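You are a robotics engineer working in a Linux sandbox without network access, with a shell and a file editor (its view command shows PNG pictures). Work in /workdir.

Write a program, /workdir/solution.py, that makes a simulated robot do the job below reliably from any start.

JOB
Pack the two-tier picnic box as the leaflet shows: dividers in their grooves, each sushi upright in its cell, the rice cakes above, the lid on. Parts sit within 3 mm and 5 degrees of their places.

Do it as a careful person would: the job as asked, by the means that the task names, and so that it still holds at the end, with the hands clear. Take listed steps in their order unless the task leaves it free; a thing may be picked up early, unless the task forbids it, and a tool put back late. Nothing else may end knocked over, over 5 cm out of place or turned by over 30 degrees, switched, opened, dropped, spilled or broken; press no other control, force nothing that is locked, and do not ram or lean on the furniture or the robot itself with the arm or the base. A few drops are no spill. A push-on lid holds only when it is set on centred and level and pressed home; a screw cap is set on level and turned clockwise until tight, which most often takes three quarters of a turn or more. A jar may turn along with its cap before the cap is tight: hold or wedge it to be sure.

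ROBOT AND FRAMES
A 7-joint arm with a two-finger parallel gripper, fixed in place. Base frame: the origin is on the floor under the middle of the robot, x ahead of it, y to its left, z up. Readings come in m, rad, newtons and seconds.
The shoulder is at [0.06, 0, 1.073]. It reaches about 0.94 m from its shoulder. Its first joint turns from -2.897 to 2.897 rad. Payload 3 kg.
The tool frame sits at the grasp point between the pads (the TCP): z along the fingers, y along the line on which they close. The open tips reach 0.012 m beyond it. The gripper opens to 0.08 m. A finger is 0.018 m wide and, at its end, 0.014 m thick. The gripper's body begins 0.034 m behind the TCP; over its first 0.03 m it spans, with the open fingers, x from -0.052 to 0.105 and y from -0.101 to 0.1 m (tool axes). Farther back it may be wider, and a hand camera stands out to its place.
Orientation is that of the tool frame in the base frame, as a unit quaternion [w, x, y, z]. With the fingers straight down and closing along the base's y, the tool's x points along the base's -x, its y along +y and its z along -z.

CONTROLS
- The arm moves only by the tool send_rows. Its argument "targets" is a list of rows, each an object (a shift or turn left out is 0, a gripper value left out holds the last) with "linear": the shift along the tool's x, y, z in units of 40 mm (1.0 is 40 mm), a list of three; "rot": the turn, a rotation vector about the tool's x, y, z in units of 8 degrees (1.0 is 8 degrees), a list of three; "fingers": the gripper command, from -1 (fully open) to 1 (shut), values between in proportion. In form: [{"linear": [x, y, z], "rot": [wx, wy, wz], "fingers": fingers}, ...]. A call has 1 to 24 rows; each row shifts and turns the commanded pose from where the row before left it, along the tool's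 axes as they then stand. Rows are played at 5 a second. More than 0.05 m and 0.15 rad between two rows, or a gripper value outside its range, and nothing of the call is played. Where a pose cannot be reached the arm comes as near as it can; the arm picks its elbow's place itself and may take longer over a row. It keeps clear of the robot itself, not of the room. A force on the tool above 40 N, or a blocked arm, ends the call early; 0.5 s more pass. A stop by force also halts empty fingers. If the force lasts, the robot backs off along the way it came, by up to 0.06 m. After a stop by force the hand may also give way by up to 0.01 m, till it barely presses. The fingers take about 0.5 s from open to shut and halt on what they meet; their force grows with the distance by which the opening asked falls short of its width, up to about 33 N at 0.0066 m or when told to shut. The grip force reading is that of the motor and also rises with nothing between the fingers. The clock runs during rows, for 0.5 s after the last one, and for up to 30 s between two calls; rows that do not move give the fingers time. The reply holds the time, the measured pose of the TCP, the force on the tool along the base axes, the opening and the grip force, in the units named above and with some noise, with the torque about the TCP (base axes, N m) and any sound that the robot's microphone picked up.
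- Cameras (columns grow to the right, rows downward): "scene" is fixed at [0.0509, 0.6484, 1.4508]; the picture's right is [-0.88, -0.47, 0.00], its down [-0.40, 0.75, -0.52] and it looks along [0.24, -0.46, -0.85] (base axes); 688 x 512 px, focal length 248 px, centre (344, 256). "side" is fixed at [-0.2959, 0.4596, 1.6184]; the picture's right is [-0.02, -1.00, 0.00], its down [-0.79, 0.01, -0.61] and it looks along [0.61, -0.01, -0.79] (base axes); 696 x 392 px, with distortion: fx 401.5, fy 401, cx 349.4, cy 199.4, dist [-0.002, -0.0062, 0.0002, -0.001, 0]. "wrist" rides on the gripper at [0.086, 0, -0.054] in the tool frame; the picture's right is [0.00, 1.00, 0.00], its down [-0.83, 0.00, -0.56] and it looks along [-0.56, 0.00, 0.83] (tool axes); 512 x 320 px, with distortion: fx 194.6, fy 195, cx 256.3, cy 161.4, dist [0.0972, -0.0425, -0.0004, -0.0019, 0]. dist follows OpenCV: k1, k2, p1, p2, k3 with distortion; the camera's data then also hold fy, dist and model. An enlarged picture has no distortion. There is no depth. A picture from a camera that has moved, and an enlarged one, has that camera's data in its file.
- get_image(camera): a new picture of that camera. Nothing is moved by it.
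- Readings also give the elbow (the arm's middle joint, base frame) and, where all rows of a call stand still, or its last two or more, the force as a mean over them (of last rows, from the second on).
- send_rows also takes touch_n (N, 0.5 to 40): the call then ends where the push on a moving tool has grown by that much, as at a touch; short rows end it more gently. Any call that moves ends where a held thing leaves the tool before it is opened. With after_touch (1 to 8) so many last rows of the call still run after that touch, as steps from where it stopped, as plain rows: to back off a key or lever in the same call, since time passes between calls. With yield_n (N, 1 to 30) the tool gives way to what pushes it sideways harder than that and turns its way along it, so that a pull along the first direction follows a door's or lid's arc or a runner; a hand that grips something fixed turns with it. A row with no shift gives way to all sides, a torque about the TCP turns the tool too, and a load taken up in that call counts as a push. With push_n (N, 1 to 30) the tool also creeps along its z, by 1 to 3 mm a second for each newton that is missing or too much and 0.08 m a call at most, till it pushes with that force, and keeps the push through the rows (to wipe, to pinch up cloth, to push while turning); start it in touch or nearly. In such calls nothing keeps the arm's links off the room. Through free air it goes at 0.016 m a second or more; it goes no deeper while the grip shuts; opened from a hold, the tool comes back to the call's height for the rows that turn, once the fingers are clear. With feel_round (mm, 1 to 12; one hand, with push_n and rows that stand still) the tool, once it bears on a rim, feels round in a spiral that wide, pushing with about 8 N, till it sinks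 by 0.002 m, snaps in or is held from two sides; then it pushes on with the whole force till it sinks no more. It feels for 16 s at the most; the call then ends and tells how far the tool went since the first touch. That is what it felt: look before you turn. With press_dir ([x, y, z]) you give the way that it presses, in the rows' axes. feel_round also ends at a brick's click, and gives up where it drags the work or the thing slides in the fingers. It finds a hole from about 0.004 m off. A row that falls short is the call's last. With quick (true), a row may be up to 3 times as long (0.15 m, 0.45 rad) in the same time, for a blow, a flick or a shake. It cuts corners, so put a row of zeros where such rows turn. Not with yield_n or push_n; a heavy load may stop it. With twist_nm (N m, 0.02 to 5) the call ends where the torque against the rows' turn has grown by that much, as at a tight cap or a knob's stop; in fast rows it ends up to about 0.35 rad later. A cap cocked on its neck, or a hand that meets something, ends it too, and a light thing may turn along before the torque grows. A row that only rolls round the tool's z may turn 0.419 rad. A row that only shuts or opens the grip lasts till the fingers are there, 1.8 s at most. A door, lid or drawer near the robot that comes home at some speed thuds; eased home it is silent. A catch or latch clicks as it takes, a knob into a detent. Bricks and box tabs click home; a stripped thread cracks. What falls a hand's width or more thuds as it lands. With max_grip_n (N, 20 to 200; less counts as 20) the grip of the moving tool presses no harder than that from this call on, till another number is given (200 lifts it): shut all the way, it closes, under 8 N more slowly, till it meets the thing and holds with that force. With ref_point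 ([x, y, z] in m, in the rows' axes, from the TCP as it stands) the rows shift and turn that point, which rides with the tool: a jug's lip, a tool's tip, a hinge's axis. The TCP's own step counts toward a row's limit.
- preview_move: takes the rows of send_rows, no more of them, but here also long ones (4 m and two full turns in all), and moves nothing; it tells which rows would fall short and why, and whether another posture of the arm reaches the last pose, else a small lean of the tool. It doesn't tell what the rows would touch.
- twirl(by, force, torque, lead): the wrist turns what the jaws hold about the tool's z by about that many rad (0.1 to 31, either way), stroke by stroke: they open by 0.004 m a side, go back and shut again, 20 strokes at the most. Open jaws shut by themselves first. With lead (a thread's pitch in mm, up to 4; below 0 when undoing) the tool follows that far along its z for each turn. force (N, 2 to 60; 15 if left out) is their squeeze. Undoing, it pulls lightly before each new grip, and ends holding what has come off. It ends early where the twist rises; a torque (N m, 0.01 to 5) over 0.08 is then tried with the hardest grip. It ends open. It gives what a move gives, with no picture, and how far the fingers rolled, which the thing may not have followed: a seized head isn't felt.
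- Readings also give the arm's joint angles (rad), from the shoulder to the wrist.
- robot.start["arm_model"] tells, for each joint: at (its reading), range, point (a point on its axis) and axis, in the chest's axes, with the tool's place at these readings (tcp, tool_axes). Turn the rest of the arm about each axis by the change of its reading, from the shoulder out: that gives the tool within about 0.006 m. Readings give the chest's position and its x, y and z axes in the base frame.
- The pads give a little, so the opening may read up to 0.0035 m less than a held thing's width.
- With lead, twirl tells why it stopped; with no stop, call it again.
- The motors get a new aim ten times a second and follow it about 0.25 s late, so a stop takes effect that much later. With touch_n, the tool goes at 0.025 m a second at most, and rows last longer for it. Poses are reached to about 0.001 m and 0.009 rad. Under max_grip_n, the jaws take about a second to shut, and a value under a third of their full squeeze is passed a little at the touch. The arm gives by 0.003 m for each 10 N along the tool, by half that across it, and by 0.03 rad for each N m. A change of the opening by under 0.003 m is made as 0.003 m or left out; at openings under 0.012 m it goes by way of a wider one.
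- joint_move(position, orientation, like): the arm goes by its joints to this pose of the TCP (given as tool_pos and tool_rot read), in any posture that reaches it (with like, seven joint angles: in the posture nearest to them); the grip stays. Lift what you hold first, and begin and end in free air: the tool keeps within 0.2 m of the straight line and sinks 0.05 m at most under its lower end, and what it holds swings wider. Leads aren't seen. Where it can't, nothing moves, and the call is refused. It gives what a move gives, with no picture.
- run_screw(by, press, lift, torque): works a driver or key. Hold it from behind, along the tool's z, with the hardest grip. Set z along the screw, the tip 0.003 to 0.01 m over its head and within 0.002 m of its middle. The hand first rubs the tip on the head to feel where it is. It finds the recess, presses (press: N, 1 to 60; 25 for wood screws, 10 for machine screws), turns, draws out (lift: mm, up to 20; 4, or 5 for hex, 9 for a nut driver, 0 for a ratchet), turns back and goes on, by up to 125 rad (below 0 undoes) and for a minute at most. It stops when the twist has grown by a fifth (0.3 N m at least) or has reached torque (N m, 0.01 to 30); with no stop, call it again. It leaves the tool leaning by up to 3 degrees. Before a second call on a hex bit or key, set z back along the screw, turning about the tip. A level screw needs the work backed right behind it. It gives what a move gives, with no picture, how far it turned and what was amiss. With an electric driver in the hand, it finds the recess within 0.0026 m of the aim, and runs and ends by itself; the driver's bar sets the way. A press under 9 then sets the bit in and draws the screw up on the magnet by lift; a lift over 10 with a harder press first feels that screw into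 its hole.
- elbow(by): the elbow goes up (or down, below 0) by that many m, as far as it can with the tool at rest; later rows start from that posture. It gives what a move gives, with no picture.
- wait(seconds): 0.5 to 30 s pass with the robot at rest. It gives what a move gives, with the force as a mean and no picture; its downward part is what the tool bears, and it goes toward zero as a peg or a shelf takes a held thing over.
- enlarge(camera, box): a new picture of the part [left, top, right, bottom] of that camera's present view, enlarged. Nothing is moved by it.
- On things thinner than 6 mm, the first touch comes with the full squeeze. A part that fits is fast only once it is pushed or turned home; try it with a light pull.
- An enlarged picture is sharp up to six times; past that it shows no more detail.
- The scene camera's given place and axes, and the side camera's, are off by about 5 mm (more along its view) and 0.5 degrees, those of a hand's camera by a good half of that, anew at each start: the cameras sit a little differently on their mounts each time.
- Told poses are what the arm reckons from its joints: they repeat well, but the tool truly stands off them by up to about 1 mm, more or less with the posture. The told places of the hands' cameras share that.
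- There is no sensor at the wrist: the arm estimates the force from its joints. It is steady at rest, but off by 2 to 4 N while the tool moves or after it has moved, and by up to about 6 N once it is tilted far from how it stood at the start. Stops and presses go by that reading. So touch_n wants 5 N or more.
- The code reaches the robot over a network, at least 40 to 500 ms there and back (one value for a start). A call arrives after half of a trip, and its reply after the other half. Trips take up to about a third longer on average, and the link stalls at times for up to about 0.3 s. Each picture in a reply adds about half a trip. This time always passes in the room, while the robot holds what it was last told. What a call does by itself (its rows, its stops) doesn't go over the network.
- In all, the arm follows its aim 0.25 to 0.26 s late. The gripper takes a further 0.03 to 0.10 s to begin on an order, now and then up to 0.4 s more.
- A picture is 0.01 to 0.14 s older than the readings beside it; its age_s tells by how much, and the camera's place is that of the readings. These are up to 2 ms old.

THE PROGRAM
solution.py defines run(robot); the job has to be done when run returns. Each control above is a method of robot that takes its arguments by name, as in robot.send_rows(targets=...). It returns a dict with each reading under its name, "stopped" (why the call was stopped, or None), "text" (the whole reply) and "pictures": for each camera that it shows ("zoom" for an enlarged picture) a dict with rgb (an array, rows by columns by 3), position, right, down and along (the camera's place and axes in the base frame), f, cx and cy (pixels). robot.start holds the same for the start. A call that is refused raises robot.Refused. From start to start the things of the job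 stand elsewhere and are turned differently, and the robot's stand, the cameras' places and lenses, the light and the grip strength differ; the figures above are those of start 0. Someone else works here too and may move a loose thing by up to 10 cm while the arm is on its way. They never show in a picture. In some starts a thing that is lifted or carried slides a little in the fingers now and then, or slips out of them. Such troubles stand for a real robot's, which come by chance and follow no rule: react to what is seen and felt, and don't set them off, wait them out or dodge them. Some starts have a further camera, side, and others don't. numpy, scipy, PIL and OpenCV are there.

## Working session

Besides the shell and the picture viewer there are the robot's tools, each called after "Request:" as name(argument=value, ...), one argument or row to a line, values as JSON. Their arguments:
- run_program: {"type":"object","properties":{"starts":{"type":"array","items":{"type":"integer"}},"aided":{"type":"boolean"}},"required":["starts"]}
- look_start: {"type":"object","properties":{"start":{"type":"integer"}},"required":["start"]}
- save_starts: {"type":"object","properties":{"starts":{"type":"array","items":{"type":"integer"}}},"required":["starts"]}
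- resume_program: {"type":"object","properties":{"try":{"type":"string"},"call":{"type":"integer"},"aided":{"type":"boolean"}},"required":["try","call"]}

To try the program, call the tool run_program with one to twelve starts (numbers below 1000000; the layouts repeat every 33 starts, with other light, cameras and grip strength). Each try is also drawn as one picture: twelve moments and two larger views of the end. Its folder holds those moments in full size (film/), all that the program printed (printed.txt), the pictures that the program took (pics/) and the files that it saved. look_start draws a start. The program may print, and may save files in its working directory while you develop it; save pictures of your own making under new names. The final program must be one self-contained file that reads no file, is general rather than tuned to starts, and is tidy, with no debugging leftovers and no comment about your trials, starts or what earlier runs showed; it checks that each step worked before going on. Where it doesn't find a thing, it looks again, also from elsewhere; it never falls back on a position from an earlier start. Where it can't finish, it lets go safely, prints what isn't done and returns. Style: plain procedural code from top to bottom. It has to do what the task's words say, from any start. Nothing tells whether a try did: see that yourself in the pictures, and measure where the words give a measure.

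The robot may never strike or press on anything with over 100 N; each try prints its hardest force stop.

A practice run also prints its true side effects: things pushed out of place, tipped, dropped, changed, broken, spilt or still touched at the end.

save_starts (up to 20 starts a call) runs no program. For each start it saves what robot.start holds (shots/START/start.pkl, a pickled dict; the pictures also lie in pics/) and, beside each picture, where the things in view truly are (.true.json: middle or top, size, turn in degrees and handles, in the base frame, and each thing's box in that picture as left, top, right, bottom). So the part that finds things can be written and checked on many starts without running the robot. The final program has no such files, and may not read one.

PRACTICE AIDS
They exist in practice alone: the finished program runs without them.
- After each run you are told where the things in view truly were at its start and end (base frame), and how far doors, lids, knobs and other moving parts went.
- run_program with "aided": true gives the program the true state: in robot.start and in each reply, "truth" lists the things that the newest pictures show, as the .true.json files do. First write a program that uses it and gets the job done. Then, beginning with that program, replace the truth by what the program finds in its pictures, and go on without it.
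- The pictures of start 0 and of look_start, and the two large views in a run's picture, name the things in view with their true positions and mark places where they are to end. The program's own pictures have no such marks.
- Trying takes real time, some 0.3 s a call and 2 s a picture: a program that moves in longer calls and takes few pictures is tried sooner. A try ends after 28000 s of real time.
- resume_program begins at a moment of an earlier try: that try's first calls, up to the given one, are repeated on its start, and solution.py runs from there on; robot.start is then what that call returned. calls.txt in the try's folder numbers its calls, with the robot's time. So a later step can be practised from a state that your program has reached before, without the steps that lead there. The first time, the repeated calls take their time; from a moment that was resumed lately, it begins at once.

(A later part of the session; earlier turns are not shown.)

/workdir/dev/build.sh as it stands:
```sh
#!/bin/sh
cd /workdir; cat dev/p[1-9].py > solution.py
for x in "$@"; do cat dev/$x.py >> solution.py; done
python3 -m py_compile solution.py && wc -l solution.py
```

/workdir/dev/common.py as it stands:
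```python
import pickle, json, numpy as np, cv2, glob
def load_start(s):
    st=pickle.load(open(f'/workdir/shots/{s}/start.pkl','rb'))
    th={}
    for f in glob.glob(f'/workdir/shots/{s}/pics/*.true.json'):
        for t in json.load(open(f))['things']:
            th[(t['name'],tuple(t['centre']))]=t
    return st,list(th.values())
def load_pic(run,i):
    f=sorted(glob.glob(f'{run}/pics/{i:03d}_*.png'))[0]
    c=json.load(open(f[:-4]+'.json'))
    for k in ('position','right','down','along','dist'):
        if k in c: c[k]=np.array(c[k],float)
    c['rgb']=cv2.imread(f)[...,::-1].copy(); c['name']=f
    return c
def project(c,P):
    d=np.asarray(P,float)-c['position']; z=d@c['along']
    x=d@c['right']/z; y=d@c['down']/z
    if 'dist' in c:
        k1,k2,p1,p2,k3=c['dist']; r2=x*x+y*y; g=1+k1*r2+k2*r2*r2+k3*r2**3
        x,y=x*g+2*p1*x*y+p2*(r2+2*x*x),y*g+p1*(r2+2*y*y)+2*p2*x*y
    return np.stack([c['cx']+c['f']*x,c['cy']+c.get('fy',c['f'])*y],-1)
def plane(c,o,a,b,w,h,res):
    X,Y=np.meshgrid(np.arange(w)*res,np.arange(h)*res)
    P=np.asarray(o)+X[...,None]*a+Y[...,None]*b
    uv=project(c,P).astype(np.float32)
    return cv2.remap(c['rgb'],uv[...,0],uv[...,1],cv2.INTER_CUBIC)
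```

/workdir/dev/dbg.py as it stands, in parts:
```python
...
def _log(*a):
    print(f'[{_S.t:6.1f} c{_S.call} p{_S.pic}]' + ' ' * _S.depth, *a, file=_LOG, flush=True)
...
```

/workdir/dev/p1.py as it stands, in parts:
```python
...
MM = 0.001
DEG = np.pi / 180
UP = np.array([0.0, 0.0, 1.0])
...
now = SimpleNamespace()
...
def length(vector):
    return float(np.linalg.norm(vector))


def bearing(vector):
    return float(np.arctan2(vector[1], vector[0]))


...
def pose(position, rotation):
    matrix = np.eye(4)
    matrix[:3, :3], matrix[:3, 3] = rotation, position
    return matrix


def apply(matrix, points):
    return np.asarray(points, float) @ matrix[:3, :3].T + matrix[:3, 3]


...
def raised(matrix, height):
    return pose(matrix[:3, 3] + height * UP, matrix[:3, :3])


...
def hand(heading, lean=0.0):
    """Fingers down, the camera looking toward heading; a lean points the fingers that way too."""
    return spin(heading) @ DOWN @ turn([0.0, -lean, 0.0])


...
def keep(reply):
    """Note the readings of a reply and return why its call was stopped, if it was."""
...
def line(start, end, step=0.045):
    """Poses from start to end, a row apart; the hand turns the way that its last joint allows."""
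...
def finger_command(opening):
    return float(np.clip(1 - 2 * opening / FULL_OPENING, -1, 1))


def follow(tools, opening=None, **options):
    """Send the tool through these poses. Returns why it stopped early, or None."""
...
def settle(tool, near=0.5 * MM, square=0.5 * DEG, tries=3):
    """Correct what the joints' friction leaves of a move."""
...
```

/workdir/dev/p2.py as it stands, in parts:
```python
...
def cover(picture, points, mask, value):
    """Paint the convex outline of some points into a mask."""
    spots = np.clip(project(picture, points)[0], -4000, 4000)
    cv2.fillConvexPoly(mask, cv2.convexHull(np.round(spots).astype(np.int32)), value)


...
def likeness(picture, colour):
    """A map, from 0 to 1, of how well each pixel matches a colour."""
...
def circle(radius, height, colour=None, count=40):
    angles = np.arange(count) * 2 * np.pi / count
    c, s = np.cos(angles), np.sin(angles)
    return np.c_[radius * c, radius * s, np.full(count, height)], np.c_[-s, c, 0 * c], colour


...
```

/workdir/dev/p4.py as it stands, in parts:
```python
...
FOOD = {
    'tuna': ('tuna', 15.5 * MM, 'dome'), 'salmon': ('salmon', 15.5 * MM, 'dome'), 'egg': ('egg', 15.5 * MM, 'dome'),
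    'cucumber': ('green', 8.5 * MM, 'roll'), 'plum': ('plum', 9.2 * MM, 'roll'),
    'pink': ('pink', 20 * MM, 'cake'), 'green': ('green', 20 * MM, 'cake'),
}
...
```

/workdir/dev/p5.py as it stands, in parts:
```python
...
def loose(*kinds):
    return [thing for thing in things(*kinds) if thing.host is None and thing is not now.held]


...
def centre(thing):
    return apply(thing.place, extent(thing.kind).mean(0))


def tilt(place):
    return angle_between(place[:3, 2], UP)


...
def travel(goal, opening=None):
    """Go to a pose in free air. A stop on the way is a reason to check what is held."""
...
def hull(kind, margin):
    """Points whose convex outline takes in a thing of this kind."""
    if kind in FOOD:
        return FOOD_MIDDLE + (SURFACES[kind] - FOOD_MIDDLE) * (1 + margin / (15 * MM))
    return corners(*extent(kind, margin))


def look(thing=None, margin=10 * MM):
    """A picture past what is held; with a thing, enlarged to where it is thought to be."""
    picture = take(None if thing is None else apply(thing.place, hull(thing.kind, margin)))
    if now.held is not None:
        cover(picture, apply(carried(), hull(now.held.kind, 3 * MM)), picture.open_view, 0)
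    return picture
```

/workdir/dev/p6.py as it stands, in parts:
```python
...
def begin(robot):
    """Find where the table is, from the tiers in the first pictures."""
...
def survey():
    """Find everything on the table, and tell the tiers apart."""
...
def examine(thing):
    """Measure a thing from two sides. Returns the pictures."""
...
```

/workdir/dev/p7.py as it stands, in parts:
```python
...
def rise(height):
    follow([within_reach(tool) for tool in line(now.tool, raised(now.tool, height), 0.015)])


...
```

```bash
cd /workdir && cat dev/p7.py dev/dbg.py
```

```text
# ---------------------------------------------------------------- planning grips

@dataclass
class Grip:
    cost: float
    tool: np.ndarray        # the tool's pose in the thing's frame
    wide: float             # the openings for coming near, for holding and for letting go
    hold: float
    release: float


@dataclass
class Target:
    host: object            # a tier, or None for the table
    place: np.ndarray       # in the host's frame
    level: float = 0.0      # how far above the place the finger tips have to stay


# Each shape of food: the height at which it is held, and the three openings, in mm.
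FOOD_GRIPS = {'dome': (14.5, 48, 29, 37), 'roll': (20, 48, 29.5, 37), 'cake': (13, 58, 37.3, 47)}


def grip_at(cost, point, contact, rotation, openings):
    """A grip that has a point of the thing at a contact point of the tool (both in mm)."""
    return Grip(cost, pose((point - rotation @ contact) * MM, rotation), *np.array(openings) * MM)


def list_grips(kind):
    grips, leans = [], np.array([0, -6, 6, -12, 12, -18, 18, -24, 24]) * DEG
    if kind in FOOD:
        waist, *openings = FOOD_GRIPS[FOOD[kind][2]]
        steep = np.array([side * angle for angle in range(32, 170, 8) for side in (1, -1)]) * DEG
        for lean, aside, depth in product(np.r_[leans, steep], (0, 4, -4), (8, 5)):
            cost = 0.1 * abs(aside) + 0.1 * (8 - depth) + 0.3 * abs(lean)
            grips.append(grip_at(cost, [0, 0, waist], [aside, 0, depth], hand(0, lean), openings))
    elif kind in DIVIDER_LENGTH:
        for lean in leans:
            point = [-10 if kind == 'long' else 0, 0, 24]
            grips.append(grip_at(abs(lean), point, [0, 0, 0], hand(0, lean), (14, 0, 12)))
    elif kind == 'lid':
        for lean in leans:
            grips.append(grip_at(abs(lean), [-15, 0, 19], [0, 0, 5], hand(0, lean), (34, 0, 26)))
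            grips.append(grip_at(abs(lean) + 1, [0, 0, 19], [0, 0, 5], hand(np.pi / 2, lean), (76, 0, 72)))
    else:
        for (x, y, cost), way, lean, roll in product(((0, -80.5, 0), (-92.5, 0, 0.3)), (1, -1), leans, (0, 4, 8)):
            along = np.array([-y, x, 0]) / np.hypot(x, y)
            rotation = turn(along * roll * DEG) @ hand(bearing(way * along), lean)
            grips.append(grip_at(cost + 2 * abs(lean) + 0.2 * roll, [x, y, 44], [0, 0, 2], rotation, (22, 0, 16)))
    roomy = [grip for grip in grips
             if box_distance(hand_boxes(grip.wide)[4:], apply(inverse(grip.tool), SURFACES[kind])) > 4 * MM]
    return sorted(roomy, key=lambda grip: grip.cost)


GRIPS = {kind: list_grips(kind) for kind in SURFACES}


def likenesses(kind):
    """The turns about the upright that leave a thing as it is."""
    return np.array([pose([0, 0, 0], spin(angle * DEG)) for angle in range(0, 360, 4 if kind in FOOD else 180)])


def target_place(target):
    return target.place if target.host is None else target.host.place @ target.place


def set_poses(kind, target, grip):
    """Tool poses that set a thing on its target, and their costs; food may be let go a little above it."""
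    place = target_place(target)
    tools = pose(place[:3, 3], np.eye(3)) @ likenesses(kind) @ pose([0, 0, 0], place[:3, :3]) @ grip
    if kind not in FOOD:
        return tools, np.zeros(len(tools))
    least = max(0.5 * MM, place[2, 3] + target.level - lowest(tools[0], hand_boxes(0.04)[:1]))
    drops = np.repeat(least + np.array([0, 2, 5, 9]) * MM, len(tools))
    tools = np.tile(tools, (4, 1, 1))
    tools[:, 2, 3] += drops
    return tools, 0.25 * drops / MM


def hindrances(thing, target):
    """The points that the hand has to keep clear of at a target."""
    passed = things('long', 'short') if target.level else []
    return around(obstacles(thing, *passed), target_place(target)[:3, 3])


def plan(thing, target):
    """The best way to take a thing so that it can be set on its target, as (cost, its pose, grip)."""
    here, there = around(obstacles(thing), centre(thing)), hindrances(thing, target)
    if thing.kind in FOOD and centre(thing)[2] > now.table + 16.5 * MM and tilt(thing.place) < 60 * DEG:
        here = np.vstack([here, sheet_points([45 * MM] * 2, now.table + 9 * MM, 5 * MM) + centre(thing) * [1, 1, 0]])
    places, best = thing.place @ likenesses(thing.kind), (np.inf, None, None)
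    for grip in GRIPS[thing.kind]:
        tools, costs = set_poses(thing.kind, target, grip.tool)
        easiest = grip.cost + np.min(strain(tools) + costs)
        if easiest >= best[0]:
            continue
        cost, index = best_tool(places @ grip.tool, 0, grip.wide, here, 5 * MM, MM, best[0] - easiest)
        if index is not None:
            total = best_tool(tools, costs + cost + grip.cost, grip.release, there, 3.5 * MM, 0.8 * MM, best[0])[0]
            best = min(best, (total, places[index], grip), key=lambda option: option[0])
    return best


# ---------------------------------------------------------------- taking and setting down

def backed(tool, distance):
    return nudged(tool, [0, 0, -distance, 0, 0, 0])


def rise(height):
    follow([within_reach(tool) for tool in line(now.tool, raised(now.tool, height), 0.015)])


def check_grip():
    """See whether the held thing is still there, and how it sits in the fingers."""
    thing = now.held
    picture = take(apply(carried(), hull(thing.kind, 10 * MM)))
    if thing.kind in FOOD:
        spread = [1.5 * MM, 0.5 * MM, 1.5 * MM, 2 * DEG, 5 * DEG, 0]
    elif thing.kind in DIVIDER_LENGTH:
        spread = [3 * MM, 0.3 * MM, 0.1 * MM, 0, 0.1 * DEG, 0.5 * DEG]
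    else:
        spread = FREE / 4
    place, share = fit([picture], model(thing.kind), carried(), spread, np.r_[10 * MM, FINE])
    if share < 0.35:
        now.held = None
        raise Trouble(f'the {thing.kind} piece is not in the fingers')
    now.grip = inverse(place) @ now.tool


def pick(thing, place, grip, pictures):
    """Take a thing, after a last look from just above it."""
    travel(backed(place @ grip.tool, 0.04), grip.wide)
    last = look(thing)
    spread = FLAT / 4 if thing.kind not in FOOD else [5 * MM] * 3 + [0, 0, 0]
    share = fit([last], model(thing.kind), place, np.zeros(6), FINE[1:2])[1]
    if share < 0.4:
        raise Trouble(f'the {thing.kind} piece is not where it was')
    thing.place = fit([*pictures, last], model(thing.kind), place, spread, FINE[1:])[0]
    tool = thing.place @ grip.tool
    stopped = (follow(line(now.tool, backed(tool, 0.025), 0.02)) or follow(line(now.tool, tool, 0.005), touch_n=8)
               or settle(tool))
    if stopped and miss(tool)[0] > 2 * MM:
        follow(line(now.tool, backed(tool, 0.04), 0.015))
        raise Trouble(f'the fingers meet something beside the {thing.kind} piece')
    set_opening(grip.hold, 4)
    thing.host, now.held, now.grip, now.release = None, thing, inverse(thing.place) @ now.tool, grip.release
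    if thing.kind in FOOD:
        now.grip[1, 3] = 0
    rise(0.035)
    check_grip()


def set_pose(target):
    """The best tool pose for setting the held thing on its target."""
    tools, costs = set_poses(now.held.kind, target, now.grip)
    index = best_tool(tools, costs, now.release, hindrances(now.held, target), 3.5 * MM, 0.3 * MM, spare=0)[1]
    if index is None:
        raise Trouble(f'the {now.held.kind} piece cannot be set down as it is held')
    return tools[index]


def let_go():
    thing = now.held
    thing.place, now.held = carried(), None
    set_opening(now.release, 4)
    follow([within_reach(tool) for tool in line(now.tool, backed(now.tool, 0.012), 0.006)])
    rise(0.05)


def set_down(target):
    """Carry the held thing to its target and let it go there."""
    kind, hover = now.held.kind, 0.055 if now.held.kind not in (*TIERS, 'lid') else 0.025
    for attempt in range(4):
        if target.host is not None:
            track(target.host, raised(set_pose(target), hover))
        travel(raised(set_pose(target), hover))
        check_grip()
        tool = set_pose(target)
        settle(within_reach(raised(tool, hover - 5 * MM)))
        if kind in FOOD:
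            stopped = follow(line(now.tool, tool, 0.005), touch_n=8) or settle(tool)
            seated = miss(tool)[0] < 2 * MM
        else:
            stopped = (follow(line(now.tool, raised(tool, 6 * MM), 0.003), touch_n=10)
                       or follow(line(now.tool, raised(tool, -8 * MM), 0.0015), touch_n=10))
            seated = stopped and now.tool[2, 3] - tool[2, 3] < (5 * MM if kind in DIVIDER_LENGTH else 2.5 * MM)
        if seated:
            thing = now.held
            let_go()
            offset = inverse(target_place(target)) @ thing.place
            thing.place = target_place(target) if kind not in FOOD else raised(thing.place, -offset[2, 3])
            thing.host = target.host
            return
        rise(tool[2, 3] + hover - now.tool[2, 3])
    raise Trouble(f'the {kind} piece does not go into its place')


def table_targets(thing):
    """Ways to stand a piece of food on a free spot: upright, or tilted so that it falls or comes nearer to that."""
    spot = free_spot(centre(thing))
    for angle in (0, 12, -12, 24, -24, 85, -85):
        if abs(angle) < 30 or tilt(thing.place) > 100 * DEG:
            rotation = turn([0, angle * DEG, 0])
            yield Target(None, pose(spot - (SURFACES[thing.kind] @ rotation[2]).min() * UP, rotation))


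def restage(thing, pictures):
    """Move a piece of food to where it is easier to take."""
    for target in table_targets(thing):
        cost, place, grip = plan(thing, target)
        if grip is not None:
            pick(thing, place, grip, pictures)
            set_down(target)
            return
    raise Trouble(f'the {thing.kind} piece cannot be taken')


def put_away():
    """Set what is held back on the table."""
    thing = now.held
    if thing.kind in FOOD:
        for target in table_targets(thing):
            if np.isfinite(strain(set_poses(thing.kind, target, now.grip)[0]).min()):
                return set_down(target)
    set_down(Target(None, thing.place))


# ---------------------------------------------------------------- the job

DIVIDER_TOP = 25.2 * MM

# The leaflet's steps: what goes in which tier, where (mm; x to the right, y to the back) and how turned.
STEPS = [
    ('long', 'lower', 0, 26, 7, 0), ('long', 'lower', 0, -26, 7, 0),
    ('short', 'lower', -30, 0, 7, 90), ('short', 'lower', 30, 0, 7, 90),
    ('tuna', 'lower', -60, -52, 7, 0), ('tuna', 'lower', 60, 52, 7, 0),
    ('salmon', 'lower', -60, 52, 7, 0), ('salmon', 'lower', 60, -52, 7, 0),
    ('plum', 'lower', 0, 0, 7, 0),
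    ('cucumber', 'lower', -60, 0, 7, 0), ('cucumber', 'lower', 60, 0, 7, 0),
    ('egg', 'lower', 0, 52, 7, 0), ('egg', 'lower', 0, -52, 7, 0),
    ('upper', 'lower', 0, 0, 47, 0),
    ('plain', 'upper', 0, 0, 7, 90),
    ('pink', 'upper', -45, 37, 7, 0), ('pink', 'upper', -45, -37, 7, 0),
    ('green', 'upper', 45, 37, 7, 0), ('green', 'upper', 45, -37, 7, 0),
    ('lid', 'upper', 0, 0, 47, 0),
]


def step_target(step):
    kind, tier, x, y, z, angle = step
    level = DIVIDER_TOP if kind in FOOD and tier == 'lower' else 0.0
    return Target(things(tier)[0], pose(np.array([x, y, z]) * MM, spin(angle * DEG)), level)


def choose(kind):
    """The loose thing of this kind that is nearest to the robot."""
    if not loose(kind) and kind in DIVIDER_LENGTH:
        find_dividers()
    look_round(lambda: loose(kind))
    if not loose(kind):
        raise Trouble(f'no {kind} piece is to be seen')
    return min(loose(kind), key=lambda thing: length(centre(thing) - now.shoulder))


def pack(step):
    """Do one step of the leaflet."""
    target = step_target(step)
    thing = choose(step[0])
    for rounds in range(4):
        pictures = examine(thing)
        cost, place, grip = plan(thing, target)
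        if thing.kind not in FOOD or cost < (10 if rounds == 0 else np.inf):
            break
        restage(thing, pictures)
    if grip is None:
        raise Trouble(f'the {thing.kind} piece cannot be taken')
    pick(thing, place, grip, pictures)
    set_down(target)


def persist(action, *arguments, tries=5):
    """Do something, beginning anew when it goes wrong."""
    for attempt in range(tries):
        try:
            return action(*arguments)
        except (Trouble, now.robot.Refused) as trouble:
            print(f'Trying again: {trouble}.')
            if now.held is not None:
                put_away()
            if attempt == tries - 1:
                raise Trouble(str(trouble))


def run(robot):
    left = list(STEPS)
    try:
        begin(robot)
        persist(survey)
        now.outline = [centre(thing)[:2] for thing in now.things]
        while left:
            persist(pack, left[0])
            left.pop(0)
    except (Trouble, robot.Refused) as trouble:
        print(f'Stopped: {trouble}. Not packed: {", ".join(step[0] for step in left)}.')
        if now.held is not None:
            let_go()
    rise(0.08)


# ======== debug hooks (not part of the final program)
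import time as _time, pickle as _pickle, traceback as _tb
np.set_printoptions(precision=1, suppress=True, linewidth=200)
_LOG = open('log.txt', 'w'); _S = SimpleNamespace(t=0, call=0, pic=0, truth=[], depth=0, recs=[], raw=None)
def _log(*a):
    print(f'[{_S.t:6.1f} c{_S.call} p{_S.pic}]' + ' ' * _S.depth, *a, file=_LOG, flush=True)
def _ps(T): return f"{np.round(T[:3,3]*1000,1)} y{np.degrees(bearing(T[:3,0])):.1f} t{np.degrees(angle_between(T[:3,2],UP)):.1f}"
_NAMES = dict(lower='lower', upper='upper', lid='lid', long='long', short='short', plain='plain', tuna='tuna', salmon='salmon', egg='egg', cucumber='cucumber', plum='plum', pink='pink', green='green')
def _err(kind, place):
    c = apply(place, extent(kind).mean(0)); T = [t for t in _S.truth if _NAMES[kind] in t['name']]
    if not T: return ''
    t = min(T, key=lambda t: length(c - t['centre']))
    if length(c - t['centre']) > 0.15: return ''
    return f"ERR{(c - t['centre']) * 1e3} tilt{t['tilt']}" + ('' if kind in FOOD else f" dyaw{wrap(bearing(place[:3,0]) / DEG - t['yaw'], 180):.1f}")
class _Proxy:
    def __init__(s, r): s._r = r
    def __getattr__(s, n):
        f = getattr(s._r, n)
        if n in ('start', 'Refused'): return f
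        def g(**k):
            r = f(**k); _S.call += 1; _S.t = r.get('time_s', _S.t)
            if n in ('get_image', 'enlarge'):
                _S.pic += 1
                if 'truth' in r: _S.truth = r['truth']
            if r.get('stopped'): _log('STOP', n, len(k.get('targets', [])), {a: b for a, b in k.items() if a != 'targets'}, r['stopped'][:110], 'F', np.array(r['ft_force']))
            for line_ in r.get('text', '').split('\n'):
                if 'sound' in line_.lower() or 'heard' in line_.lower(): _log('SOUND', line_[:120])
            return r
        return g
def _wrap(name, after=None, before=None):
    f = globals()[name]
    def g(*a, **k):
        if before: _log(name, before(*a, **k))
        _S.depth += 1; t0 = _time.process_time()
        try: r = f(*a, **k)
        except Trouble as e:
            _log(name, 'TROUBLE', e); raise
        finally: _S.depth -= 1
        if after: _log(name, '->', after(r, *a, **k), f'({_time.process_time() - t0:.1f}s)')
        return r
    globals()[name] = g
_develop = develop
def develop(raw, gains, on_hand):
    p = _develop(raw, gains, on_hand); p.raw = raw; p.n = _S.pic; return p
def _rec(tag, pics, **k):
    _S.recs.append(dict(tag=tag, t=_S.t, pics=[dict(raw=p.raw, tool=p.tool, opening=p.opening, view=np.packbits(p.open_view), n=p.n) for p in pics], correction=now.correction, gains=now.gains, table=getattr(now, 'table', 0), truth=_S.truth, **k))
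_fit = fit
def fit(pictures, model_, start, spread, reaches, pads=()):
    import sys
    r = _fit(pictures, model_, start, spread, reaches, pads); who = sys._getframe(1).f_code.co_name
    if who in _WATCH:
        L = sys._getframe(1).f_locals; th = L.get('thing') or L.get('tier') or L.get('far')
        d = inverse(start) @ r[0]
        _log('fit', who, th.kind, f'share {r[1]:.2f} d{d[:3,3]*1e3} r{turn_vector(d[:3,:3])/DEG}', _err(th.kind, r[0]))
        _rec(who, pictures, kind=th.kind, start=start, place=r[0], share=r[1])
    return r
_WATCH = {'check_grip', 'pick', 'track', 'examine', 'calibrate', 'survey', 'verify', 'seated_well', 'check_place', 'refit'}
def _ff(r, kind, pictures, middle):
    _rec('food', pictures, kind=kind, start=pose(middle, np.eye(3)), place=r[0], share=r[1]); return f'{kind} {r[1]:.2f} {_ps(r[0])} {_err(kind, r[0])}'
_wrap('fit_food', _ff)
_wrap('survey', lambda r: f'table {now.table*1e3:.1f} leaflet {len(now.leaflet)} corr {now.correction[:3,3]*1e3} {turn_vector(now.correction[:3,:3])/DEG}\n' + '\n'.join(f'      {t.kind} {_ps(t.place)} d{length((centre(t)-now.shoulder)[:2]):.3f}' for t in now.things))
_wrap('find_dividers', lambda r: [t.kind for t in loose(*DIVIDER_LENGTH)])
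_wrap('pack', None, lambda s: f'==================== {s}')
def _gs(g):
    z = g[:3, 2]; return f'lean {np.degrees(angle_between(z, -UP)):.0f} at {g[:3,3]*1e3}'
_wrap('plan', lambda r, *a: f'{r[0]:.1f} ' + (_gs(r[2].tool) + f' worldlean {np.degrees(angle_between((r[1] @ r[2].tool)[:3,2], -UP)):.0f}' if r[2] else ''))
_wrap('pick', lambda r, *a: f'opening {now.opening*1e3:.1f} squeeze {now.squeeze:.1f}')
_wrap('restage', None, lambda *a: '')
_wrap('put_away', None, lambda *a: '')
_wrap('notches', lambda r, *a: round(r, 2))
_wrap('search', lambda r, *a: r)
def _lg():
    h = [t for t in things(*TIERS) if t is not now.held]; h = min(h, key=lambda t: length((carried() - t.place)[:3, 3] - 0.02 * UP))
    return f'{now.held.kind} rel {h.kind} {_ps(inverse(h.place) @ carried())} F{now.force} open {now.opening*1e3:.1f} sq {now.squeeze:.1f}'
_wrap('let_go', None, _lg)
_wrap('travel'); _wrap('set_down'); _wrap('examine')
_run = run
def run(robot):
    t0 = _time.time()
    try: _run(_Proxy(robot))
    except Exception: _log(_tb.format_exc()); print(_tb.format_exc()[-600:])
    _log('END real', round(_time.time() - t0), 'cpu', round(_time.process_time()))
    _pickle.dump(dict(recs=_S.recs, now={k: v for k, v in vars(now).items() if k in ('shoulder', 'table', 'mount', 'leaflet', 'rails')}), open('recs.pkl', 'wb'))
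```

```bash
cd /workdir; cat dev/x1.py; cat dev/off.py; cat dev/vr.py; cat tmp/t20.py
```

```text
def _width(p, th):
    col = FOOD[th.kind][0] if FOOD[th.kind][2] != 'roll' else 'white'
    m = np.zeros_like(p.open_view); cover(p, apply(th.place, hull(th.kind, 3 * MM)), m, 1)
    if col == 'white':
        m = np.zeros_like(p.open_view); cover(p, apply(th.place, circle(14 * MM, 27.6 * MM)[0]), m, 1); col = FOOD[th.kind][0]
    k = (likeness(p, col) > .5) & (m > 0); ys, xs = np.nonzero(k)
    if len(xs) < 20: return 0, 0
    d = project(p, centre(th))[1] / p.focal[0] * 1e3
    return 4 * xs.std() * d, 4 * ys.std() * d
def _trial(th, seq, tip, drop, rel, lean=0):
    R = hand(bearing(centre(th) - now.shoulder), lean * DEG); wide = 0.058 if th.kind in ('pink', 'green') else 0.048
    def tool(): return pose(th.place[:3, 3] + (tip + 4) * MM * UP - R @ [0, 0, 0.008], R)
    H = raised(tool(), 0.045); travel(H, wide); settle(H); p = look(th); S = [20 * MM, 20 * MM, 0, 0, 0, 0]
    th.place = fit([p], model(th.kind), th.place, S, FINE)[0]; w0 = _width(p, th); P0 = th.place.copy(); T = tool()
    follow(line(now.tool, T, 0.012)); settle(T); o = []
    for q in seq:
        s = set_opening(q * MM, 3); o.append(f"{q}:{now.opening*1e3:.1f}/{now.squeeze:.1f}" + ('!' if s else ''))
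    T = now.tool.copy(); s = follow(line(now.tool, raised(T, 0.03), 0.015) + line(raised(T, 0.03), raised(T, drop * MM), 0.008)); settle(raised(T, drop * MM))
    o.append(f"up {now.opening*1e3:.1f}/{now.squeeze:.1f}" + ('!' if s else ''))
    p = look(th); _rec('inhand', [p], kind=th.kind, start=raised(P0, drop * MM), place=raised(P0, drop * MM), share=0); e = _err(th.kind, raised(P0, drop * MM)); dT = (now.tool - T)[:3, 3]
    set_opening(rel * MM, 4); follow(line(now.tool, H, 0.015), wide); settle(H); p = look(th)
    th.place, sh = fit([p], model(th.kind), th.place, S, np.r_[10 * MM, FINE]); w1 = _width(p, th); _rec('after', [p], kind=th.kind, start=P0, place=th.place, share=sh)
    d = R.T @ ((th.place - P0)[:3, 3] - dT * [1, 1, 0]) * 1e3
    _log('TRIAL', th.kind, f'tip{tip} drop{drop} rel{rel} lean{lean}', *o, e, f'w {w0[0]:.1f}x{w0[1]:.1f}>{w1[0]:.1f}x{w1[1]:.1f} moved {d[:2]} sh{sh:.2f}')
def _exp(robot):
    import os
    v = int(os.getcwd().split('start')[-1].split('/')[0]) // 33 % 4 if 'start' in os.getcwd() else 0
    _log('cwd', os.getcwd())
    begin(robot); survey(); v = int(abs(now.correction[0, 3]) * 1e7) % 2
    R = [[31.5], [35, 32], [33.5, 30.5], [36, 33, 30]]; D = [[29], [31], [34, 31], [35, 32, 29], [33, 30]]; C = [[40.5], [43, 40], [44.5, 41.5, 38.5], [37.3]]
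    n = dict(roll=v, dome=v * 3, cake=0)
    for th in sorted(loose(*FOOD), key=lambda t: bearing(centre(t) - now.shoulder)):
        if length((centre(th) - now.shoulder)[:2]) > 0.75: continue
        try: examine(th)
        except Trouble: continue
        if tilt(th.place) > 6 * DEG: continue
        th.place[:3, :3] = np.eye(3); sh = FOOD[th.kind][2]; i = n[sh]; n[sh] += 1
        if sh == 'roll':
            for tip in (16, 16, 19): _trial(th, R[i % 4], tip, 25.5 - tip, 38)
        if sh == 'dome':
            for tip, rel in ((10.5, 37), (10.5, 44), (13, 37), (15.5, 37)): _trial(th, D[i % 5], tip, 25.5 - tip, rel)
        if sh == 'cake':
            for _ in range(2): _trial(th, C[i % 4], 9, 1, 47)
_run = _exp
# offline loader: from off import *
import glob as _g, pickle, sys, time
exec(compile(''.join(open(f).read() for f in sorted(_g.glob('/workdir/dev/p[0-9].py'))),'sol','exec'))
from common import load_start, load_pic
np.set_printoptions(precision=4,suppress=True,linewidth=170)
now.correction=np.eye(4)
def load_cap(run):
    d=pickle.load(open(f'/workdir/runs/{run}/cap.pkl','rb')); now.correction=np.eye(4)
    now.gains=balance([d['log'][0]['pic']]); P=[]
    for l in d['log']:
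        now.tool=l['tool']; now.opening=l['opening']; p=develop(l['pic'],now.gains,True); p.tag=l['tag']; P.append(p)
    return P,d['start']['truth'],d
def show(p,k=1):
    im=np.clip(p.rgb[...,::-1]*150,0,255).astype(np.uint8); im[p.open_view==0]//=2
    return cv2.resize(im,None,fx=k,fy=k,interpolation=cv2.INTER_CUBIC)
def draw(im,p,model,place,k=1,col=(255,255,0)):
    for pts,_,c in model(apply(inverse(place),camera(p)[:3,3])):
        if len(pts):
            for u in project(p,apply(place,pts))[0]:
                if abs(u).max()<3000: cv2.circle(im,tuple(np.round(((u+.5)*k-.5)*16).astype(int)),12,col,-1,cv2.LINE_AA,4)
    return im
def sheet(ims,cols,name='/workdir/tmp/m.png'):
    H=max(i.shape[0] for i in ims); W=max(i.shape[1] for i in ims); ims=[np.pad(i,((0,H-i.shape[0]),(0,W-i.shape[1]),(0,0))) for i in ims]
    while len(ims)%cols: ims.append(ims[0]*0)
    cv2.imwrite(name,np.vstack([np.hstack(ims[i:i+cols]) for i in range(0,len(ims),cols)]))
def ps(T): return f"{np.round(T[:3,3]*1000,1)} yaw {np.degrees(bearing(T[:3,0])):.1f} tilt {np.degrees(angle_between(T[:3,2],UP)):.1f}"

def calib(P,th):
    C=[p for p in P if p.tag=='cal']; F=[p for p in P if p.tag=='fing' and p.opening>.05]
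    for p in F: p.open_view[:]=1
    T=pose(np.array(th[0]['centre'])-0.025*UP,spin(th[0]['yaw']*DEG)); now.table=0.74
    return fit(C,tier_edges,T,LEVEL,np.array([8,5,3,2,1,1])*MM,F)
RUNS=[r[14:] for r in sorted(_g.glob('/workdir/runs/008*'))]

def load_recs(run):
    d=pickle.load(open(f'/workdir/runs/{run}/recs.pkl','rb')); vars(now).update(d['now']); return d['recs']
def pics_of(r):
    now.correction=r['correction']; now.table=r['table']; now.gains=r['gains']; P=[]
    for q in r['pics']:
        now.tool=q['tool']; now.opening=q['opening']; p=develop(q['raw'],r['gains'],True); p.n=q['n']
        p.open_view=np.unpackbits(q['view'])[:p.open_view.size].reshape(p.open_view.shape); P.append(p)
    return P
def caption(im,t): cv2.putText(im,t,(3,14),0,0.45,(0,255,255),1); return im
def err(r,place):
    k=r['kind']; c=apply(place,extent(k).mean(0)); T=[t for t in r['truth'] if k in t['name']]
    if not T: return None
    t=min(T,key=lambda t:length(c-t['centre'])); return (c-t['centre'])*1e3, t
# vr.py run cols [x0.7] [nodraw] picnumbers...  : draw recorded fits
import sys; sys.path.insert(0,'/workdir/dev')
from off import *
import glob as _g
R=load_recs(sys.argv[1]); ims=[]; k=1.0; dr=True
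F=[f for f in sorted(_g.glob(f'/workdir/runs/{sys.argv[1]}/pics/*.png'),key=lambda f:int(f.split('/')[-1].split('_')[0])) if '/000_' not in f]
for a in sys.argv[3:]:
    if a[0]=='x': k=float(a[1:]); continue
    if a in('nodraw','draw'): dr=a=='draw'; continue
    hit=[(r,i) for r in R for i,q in enumerate(r['pics']) if q['n']==int(a)]
    if hit:
        own=[h for h in hit if h[0]['pics'][-1]['n']==int(a)]; r,i=own[-1] if own else hit[0]
        p=pics_of(r)[i]; im=show(p,k)
        if dr: draw(im,p,model(r['kind']),r['place'],k)
        ims.append(caption(im,f"{a} {r['tag']} {r['kind']} {r['share']:.2f}"))
    else:
        ims.append(caption(cv2.resize(np.clip(cv2.imread(F[int(a)-1])*R[-1]['gains'][::-1]*150,0,255).astype(np.uint8),None,fx=k,fy=k),a))
sheet(ims,int(sys.argv[2]))
import sys; sys.path.insert(0,'dev')
t0=__import__('time').time()
from off import *
print('load',time.time()-t0,{k:len(v) for k,v in GRIPS.items()})
def world(s):
    st,th=load_start(s); keep(st); now.shoulder=np.array(st['chest position'])+st['arm_model']['point'][0]; now.table=.74; now.held=None; now.things=[]
    for t in th:
        k=[k for k in SURFACES if k in t['name']]
        if not k or any(length(centre(o)-t['centre'])<.01 for o in now.things): continue
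        k=k[0]; now.things.append(Thing(k,pose(np.array(t['centre'])-extent(k).mean(0),spin(t['yaw']*DEG))))
    pl=things('plain')[0]; lg=things('long')[0]; P=facing(pl.place,centre(lg)-centre(pl)); O=P@pose([0,.233,-.004],np.eye(3))
    u,v=np.meshgrid(np.arange(-.23,.23,.008),np.arange(0,.31,.008)); u=u.ravel(); v=v.ravel()
    now.leaflet=apply(O,np.c_[u,.14+v*.5,v*.866]); rail=sheet_points([9*MM,72*MM],16*MM,4*MM)
    now.rails=apply(O,np.vstack([rail+[sd*.056,-.177,0] for sd in(1,-1)]))
    lo=things('lower')[0]; lo.place=facing(lo.place,centre(lo)-now.shoulder)
if __name__=='__main__':
  for s in map(int,sys.argv[1:]):
    world(s); o=[]; t0=time.time(); d=length((centre(things('lower')[0])-now.shoulder)[:2])
    for st in STEPS:
        tg=step_target(st); k=st[0]
        if not loose(k): now.things.append(Thing(k,pose(now.shoulder*[1,1,0]+[.45,-.3,.74],np.eye(3))))
        th=min(loose(k),key=lambda t:length(centre(t)-now.shoulder)); c,p,g=plan(th,tg)
        o.append(f"{k[:2]}{c:.1f}"+(f"/{np.degrees(angle_between(g.tool[:3,2],-UP)):.0f}" if g else ''))
        th.place=target_place(tg); th.host=tg.host
    print(s,f'd{d:.3f}',*o,f'{time.time()-t0:.0f}s',flush=True)
```

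```bash
cd /workdir && wc tmp/trials.txt && cut -c1-150 tmp/trials.txt | head -60; ls runs; ls runs/010_start1 | head -20
```

```text
  130  2060 13910 tmp/trials.txt
C s1 p28 green tip9 rel47 40.5:40.3/0.9! up 40.3/1.2 w 43.9x39.3>43.7x39.3 moved [-0.2 -1.1]
C s1 p31 green tip9 rel47 40.5:40.6/1.5! up 40.6/1.5 w 43.6x39.2>43.9x39.5 moved [-0.1 -1.5]
C s1 p40 pink tip9 rel47 43:42.6/0.6 40:40.0/1.7! up 40.0/1.3 w 43.0x38.8>43.2x39.0 moved [-0.1 -1. ]
C s1 p43 pink tip9 rel47 43:43.2/0.3 40:39.5/1.6! up 39.6/1.6 w 43.3x39.0>43.1x39.0 moved [ 0.2 -1.8]
C s1 p49 pink tip9 rel47 44.5:44.6/0.0 41.5:41.9/0.1 38.5:38.4/1.7! up 38.4/1.8 w 43.2x38.9>43.1x38.8 moved [ 0.1 -1. ]
C s1 p52 pink tip9 rel47 44.5:44.3/0.0 41.5:41.5/0.6! 38.5:39.0/1.9 up 39.0/1.7 w 43.2x38.8>43.1x38.8 moved [ 0.4 -1.2]
D s1 p58 egg tip10.5 rel37 29:29.6/3.0 up 29.6/2.5 tilt1 w 35.5x31.0>35.5x31.0 moved [-0.3 -0.7]
D s1 p61 egg tip10.5 rel44 29:29.3/3.3 up 29.3/2.7 tilt1 w 35.5x31.0>35.6x31.0 moved [-0.3 -0.5]
D s1 p64 egg tip13 rel37 29:29.5/0.7! up 29.3/0.2 tilt0 w 35.5x31.0>31.9x31.1 moved [-0.9 -1.1]
D s1 p67 egg tip15.5 rel37 29:29.3/0.1 up 29.3/0.0 tilt0 w 31.8x31.2>31.8x31.1 moved [ 0.7 -1.4]
D s1 p73 salmon tip10.5 rel37 31:31.3/0.8 up 31.3/0.8 tilt2 w 35.2x31.3>35.1x31.3 moved [-0. -0.9]
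D s1 p76 salmon tip10.5 rel44 31:28.5/3.0! up 31.5/0.1 tilt0 w 35.1x31.3>35.2x31.4 moved [ 0.1 -0. ]
D s1 p79 salmon tip13 rel37 31:30.8/1.3! up 30.7/0.0 tilt0 w 35.2x31.4>33.4x31.4 moved [-0.2 -1.2]
D s1 p82 salmon tip15.5 rel37 31:30.8/0.7 up 30.8/0.6 tilt1 w 33.3x31.4>33.3x31.4 moved [ 0.1 -1. ]
D s1 p88 tuna tip10.5 rel37 34:33.8/0.1 31:31.1/1.1! up 31.1/1.1 tilt1 w 35.3x30.5>35.2x30.6 moved [ 0.2 -0.5]
D s1 p91 tuna tip10.5 rel44 34:34.1/0.2 31:31.5/0.9 up 31.5/1.0 tilt0 w 35.2x30.5>35.2x30.4 moved [0.6 0.1]
D s1 p94 tuna tip13 rel37 34:34.5/0.0 31:29.5/1.8 up 29.6/1.9 tilt1 w 35.2x30.6>35.3x30.6 moved [ 0.1 -0.6]
D s1 p97 tuna tip15.5 rel37 34:33.5/0.2 31:30.7/0.1! up 30.8/0.7 tilt0 w 35.2x30.7>35.2x30.7 moved [-0.1 -0.3]
R s1 p103 cucumber tip16 rel38 31.5:29.3/4.3! up 31.9/0.0 tilt0 w 18.5x14.4>17.7x14.4 moved [ 0.1 -1.2]
R s1 p106 cucumber tip16 rel38 31.5:31.9/0.6 up 31.9/0.0 tilt0 w 17.6x14.4>17.6x14.5 moved [-0.6 -0.3]
R s1 p109 cucumber tip19 rel38 31.5:31.9/0.1 up 31.9/0.1 tilt0 w 17.6x14.6>17.6x14.6 moved [-0.3 -0.2]
R s1 p115 plum tip16 rel38 35:34.8/0.0 32:32.1/0.9 up 32.1/1.2 w 19.7x15.3>19.7x15.3 moved [-0.2 -1.1]
R s1 p118 plum tip16 rel38 35:35.1/0.1 32:32.2/0.5 up 32.2/0.2 w 19.7x15.3>19.7x15.4 moved [ 0.1 -0.3]
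R s1 p121 plum tip19 rel38 35:35.2/0.0 32:30.2/1.4 up 30.2/1.7 w 19.7x15.5>19.7x15.5 moved [ 0.4 -1.4]
D s1 p130 salmon tip10.5 rel37 35:35.0/0.1 32:32.2/0.5 29:28.9/3.0! up 28.9/2.6 tilt1 w 35.2x30.6>35.2x30.6 moved [ 0.1 -1.2]
D s1 p133 salmon tip10.5 rel44 35:34.8/0.1 32:32.1/1.3! 29:28.9/2.9! up 28.9/2.8 tilt1 w 35.2x30.6>35.1x30.6 moved [-0. -0.4]
D s1 p136 salmon tip13 rel37 35:34.8/0.1 32:32.0/0.3 29:29.6/2.6 up 29.6/2.5 tilt1 w 35.2x30.7>35.2x30.8 moved [-0.1 -0.2]
D s1 p139 salmon tip15.5 rel37 35:34.6/0.1 32:31.7/1.0 29:29.3/1.6 up 29.3/2.2 tilt1 w 35.1x30.7>35.1x30.8 moved [0.3 0.1]
D s1 p146 egg tip10.5 rel37 33:33.1/0.7 30:29.6/2.0! up 29.6/2.5 tilt0 w 34.9x30.4>34.9x30.4 moved [-0.3 -0. ]
D s1 p149 egg tip10.5 rel44 33:32.8/0.8 30:30.2/1.6 up 30.2/2.1 tilt0 w 34.9x30.5>34.8x30.4 moved [ 0.5 -0.3]
D s1 p152 egg tip13 rel37 33:33.3/0.2 30:29.8/1.6! up 29.8/1.5 tilt0 w 34.8x30.4>34.8x30.5 moved [ 0.3 -0.4]
D s1 p155 egg tip15.5 rel37 33:32.8/0.0 30:30.2/0.9! up 30.2/1.2 tilt0 w 34.8x30.6>34.8x30.6 moved [-0.1 -0.3]
C s4 p32 pink tip9 rel47 40.5:40.4/1.5! up 40.4/2.1 w 43.7x39.5>43.6x39.4 moved [0.2 1.2]
C s4 p35 pink tip9 rel47 40.5:40.8/2.0 up 40.8/1.1 w 43.8x39.5>43.6x39.4 moved [-0. 1.4]
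C s4 p41 green tip9 rel47 43:43.0/0.5 40:39.5/2.3! up 39.4/2.0 w 44.0x39.8>44.1x39.8 moved [-0.1 2.3]
C s4 p44 green tip9 rel47 43:44.2/0.0 40:39.7/0.1! up 40.1/1.6 w 44.0x39.8>43.5x39.8 moved [0.1 1.3]
D s4 p50 egg tip10.5 rel37 35:35.0/0.1 32:32.2/0.6 29:29.2/2.9! up 29.2/3.0 tilt0 w 35.4x31.1>35.5x31.2 moved [0.2 1.5]
D s4 p53 egg tip10.5 rel44 35:35.0/0.0 32:32.3/1.2 29:29.2/2.8! up 29.2/3.0 tilt0 w 35.5x31.1>35.5x31.1 moved [-0.2 1.1]
D s4 p56 egg tip13 rel37 35:35.0/0.1 32:31.9/0.5 29:28.7/3.0! up 28.7/2.5 tilt0 w 35.4x31.2>34.7x31.1 moved [0.1 0.7]
D s4 p59 egg tip15.5 rel37 35:34.7/0.0 32:31.9/0.5 29:28.6/2.1! up 28.6/2.1 tilt0 w 34.8x31.3>34.8x31.3 moved [-0.5 2. ]
R s4 p65 plum tip16 rel38 35:35.0/0.1 32:32.2/0.0 up 32.2/0.8 w 19.9x15.2>19.9x15.2 moved [-0.3 0.6]
R s4 p68 plum tip16 rel38 35:35.2/0.0 32:30.6/2.3 up 30.6/1.4 w 19.9x15.3>19.9x15.2 moved [-0.1 0.5]
R s4 p71 plum tip19 rel38 35:34.6/0.0 32:31.8/0.5! up 31.8/1.4 w 19.8x15.4>19.8x15.4 moved [-0. 0.9]
R s4 p77 cucumber tip16 rel38 33.5:33.8/0.1 30.5:29.9/2.0! up 29.9/1.8 tilt0 w 18.5x14.6>18.5x14.6 moved [0.1 1.5]
R s4 p80 cucumber tip16 rel38 33.5:33.8/0.1 30.5:30.0/2.4! up 30.0/1.8 tilt0 w 18.6x14.6>18.6x14.7 moved [-0. 0.7]
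R s4 p83 cucumber tip19 rel38 33.5:34.0/0.0 30.5:30.5/2.0! up 30.5/1.5 tilt0 w 18.5x14.8>18.5x14.8 moved [0.2 0.5]
D s4 p89 salmon tip10.5 rel37 33:34.1/0.1 30:28.3/3.3! up 30.4/0.0 tilt0 w 36.2x31.2>33.0x31.1 moved [0.1 0.6]
D s4 p92 salmon tip10.5 rel44 33:33.4/0.1 30:31.1/0.2 up 31.1/0.0 tilt0 w 32.9x31.1>33.0x31.1 moved [0.6 0.8]
D s4 p95 salmon tip13 rel37 33:33.1/0.0 30:30.4/0.5 up 30.4/1.0 tilt1 w 32.9x31.2>32.9x31.3 moved [0.3 0.5]
D s4 p98 salmon tip15.5 rel37 33:33.4/0.2 30:30.4/0.0 up 30.4/0.0 tilt0 w 33.0x31.3>32.9x31.2 moved [ 0.4 -0. ]
D s4 p104 egg tip10.5 rel37 29:29.8/2.0 up 29.8/2.0 tilt1 w 34.9x30.6>35.1x30.7 moved [0.2 1.2]
D s4 p107 egg tip10.5 rel44 29:29.4/1.8 up 29.4/2.1 tilt2 w 35.0x30.8>35.0x30.6 moved [-0.1 1.4]
D s4 p110 egg tip13 rel37 29:28.9/2.6! up 29.0/3.0 tilt1 w 34.9x30.8>35.0x30.8 moved [-0.6 0.1]
D s4 p113 egg tip15.5 rel37 29:29.4/1.7 up 29.5/1.6 tilt0 w 35.0x30.9>35.0x31.0 moved [-0. -0.8]
D s4 p119 tuna tip10.5 rel37 31:31.4/1.2 up 31.4/1.3 tilt1 w 34.7x30.9>34.7x30.8 moved [-0.1 0.5]
D s4 p122 tuna tip10.5 rel44 31:30.4/2.1! up 30.4/2.3 tilt0 w 34.8x31.0>34.7x31.1 moved [-0.1 0.7]
D s4 p125 tuna tip13 rel37 31:30.2/1.9! up 30.2/1.5 tilt1 w 34.7x31.0>34.7x31.2 moved [ 1.1 -3.8]
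D s4 p128 tuna tip15.5 rel37 31:29.5/1.4 up 29.4/2.1 tilt0 w 34.6x31.1>34.7x31.2 moved [-0.2 0.1]
R s4 p134 cucumber tip16 rel38 36:36.0/0.1 33:33.2/0.3 30:29.9/2.3! up 29.8/2.3 tilt0 w 18.5x14.6>18.5x14.6 moved [0.6 0.6]
R s4 p137 cucumber tip16 rel38 36:35.8/0.0 33:33.0/0.8 30:29.8/1.9! up 29.8/2.4 tilt0 w 18.5x14.6>18.5x14.5 moved [0. 0.7]
002_start1
003_start1
004_start1
005_start16
006_start1
007_start12
007_start2
007_start7
008_start33
008_start36
008_start37
008_start38
008_start39
008_start41
008_start43
008_start44
008_start46
008_start48
008_start49
008_start50
009_start1
009_start4
010_start1
010_start4
011_start1
011_start10
011_start4
011_start9
calls.txt
film
film.png
log.txt
pics
printed.txt
recs.pkl
solution.py
```

```bash
cd /workdir && tail -2 runs/010_start1/log.txt; tail -1 runs/011_start1/log.txt; cat > dev/x2.py <<'EOF'

def _width(p, th):
    col = FOOD[th.kind][0]
    m = np.zeros_like(p.open_view); cover(p, apply(th.place, hull(th.kind, 4 * MM) if FOOD[th.kind][2] != 'roll' else circle(15 * MM, 27.6 * MM)[0]), m, 1)
    k = (likeness(p, col) > .5) & (m > 0); ys, xs = np.nonzero(k)
    if len(xs) < 20: return 0
    return 100 * xs.std() / ys.std()
def _rows(seq, **k):
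    s = keep(now.robot.send_rows(targets=[{'fingers': finger_command(q * MM)} for q in seq], **k))
    return f"{now.opening*1e3:.1f}/{now.squeeze:.1f}" + ('!' if s else '')
def _do(name, d):
    if name == 'direct': return _rows([31 + d], max_grip_n=200)
    if name == 'direct20': return _rows([31 + d], max_grip_n=20)
    if name == 'two': return _rows([34.5 + d], max_grip_n=200) + '>' + _rows([31 + d])
    if name == 'two20': return _rows([34.5 + d], max_grip_n=20) + '>' + _rows([31 + d])
    if name == 'ramp': return _rows(np.r_[40, np.arange(37, 30.9, -1)] + d, max_grip_n=200)
    if name == 'light': return _rows([35.3 + d], max_grip_n=200) + '>' + _rows([32 + d])
def _exp(robot):
    begin(robot)
    for name in ('direct', 'direct20', 'two', 'two20', 'ramp'):
        o = []; t0 = _S.t
        for _ in range(6): _rows([48]); o.append(_do(name, 0))
        _log('AIR', name, *o, f'{(_S.t - t0) / 6:.1f}s')
    _rows([80], max_grip_n=200)
    survey(); v = int(abs(now.correction[0, 3]) * 1e7) % 6
    N = ['direct', 'direct20', 'two', 'two20', 'ramp', 'light']; n = dict(roll=v, dome=v, cake=v)
    for th in sorted(loose(*FOOD), key=lambda t: bearing(centre(t) - now.shoulder)):
        sh = FOOD[th.kind][2]
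        if length((centre(th) - now.shoulder)[:2]) > 0.77 or sh == 'cake': continue
        try: examine(th)
        except Trouble: continue
        if tilt(th.place) > 6 * DEG: continue
        th.place[:3, :3] = np.eye(3); name = N[n[sh] % 6]; n[sh] += 1; tip = 10.5 if sh == 'dome' else 16
        R = hand(bearing(centre(th) - now.shoulder)); T = pose(th.place[:3, 3] + (tip + 12) * MM * UP, R)
        travel(raised(T, 0.045), 0.048); follow(line(now.tool, T, 0.012)); settle(T)
        w = [_width(look(th), th)]; o = []
        for i in range(24):
            o.append(_do(name, 0)); _rows([48])
            if i % 3 == 2:
                w.append(_width(look(th), th))
                if w[-1] < 0.975 * w[0]: break
        _log('TRIAL', th.kind, name, len(o), 'w', np.array(w), *o)
        rise(0.05); _rows([48], max_grip_n=200)
_run = _exp
EOF
dev/build.sh dbg x2
```

```text
[1034.9 c709 p170]   let_go lid rel upper [ 0.  -0.4 48. ] y179.8 t0.4 F[-0.1  0.5  0.6] open 13.8 sq 39.8
[1041.8 c713 p170] END real 1330 cpu 63
[ 755.6 c649 p155] END real 725 cpu 12
1715 solution.py
```

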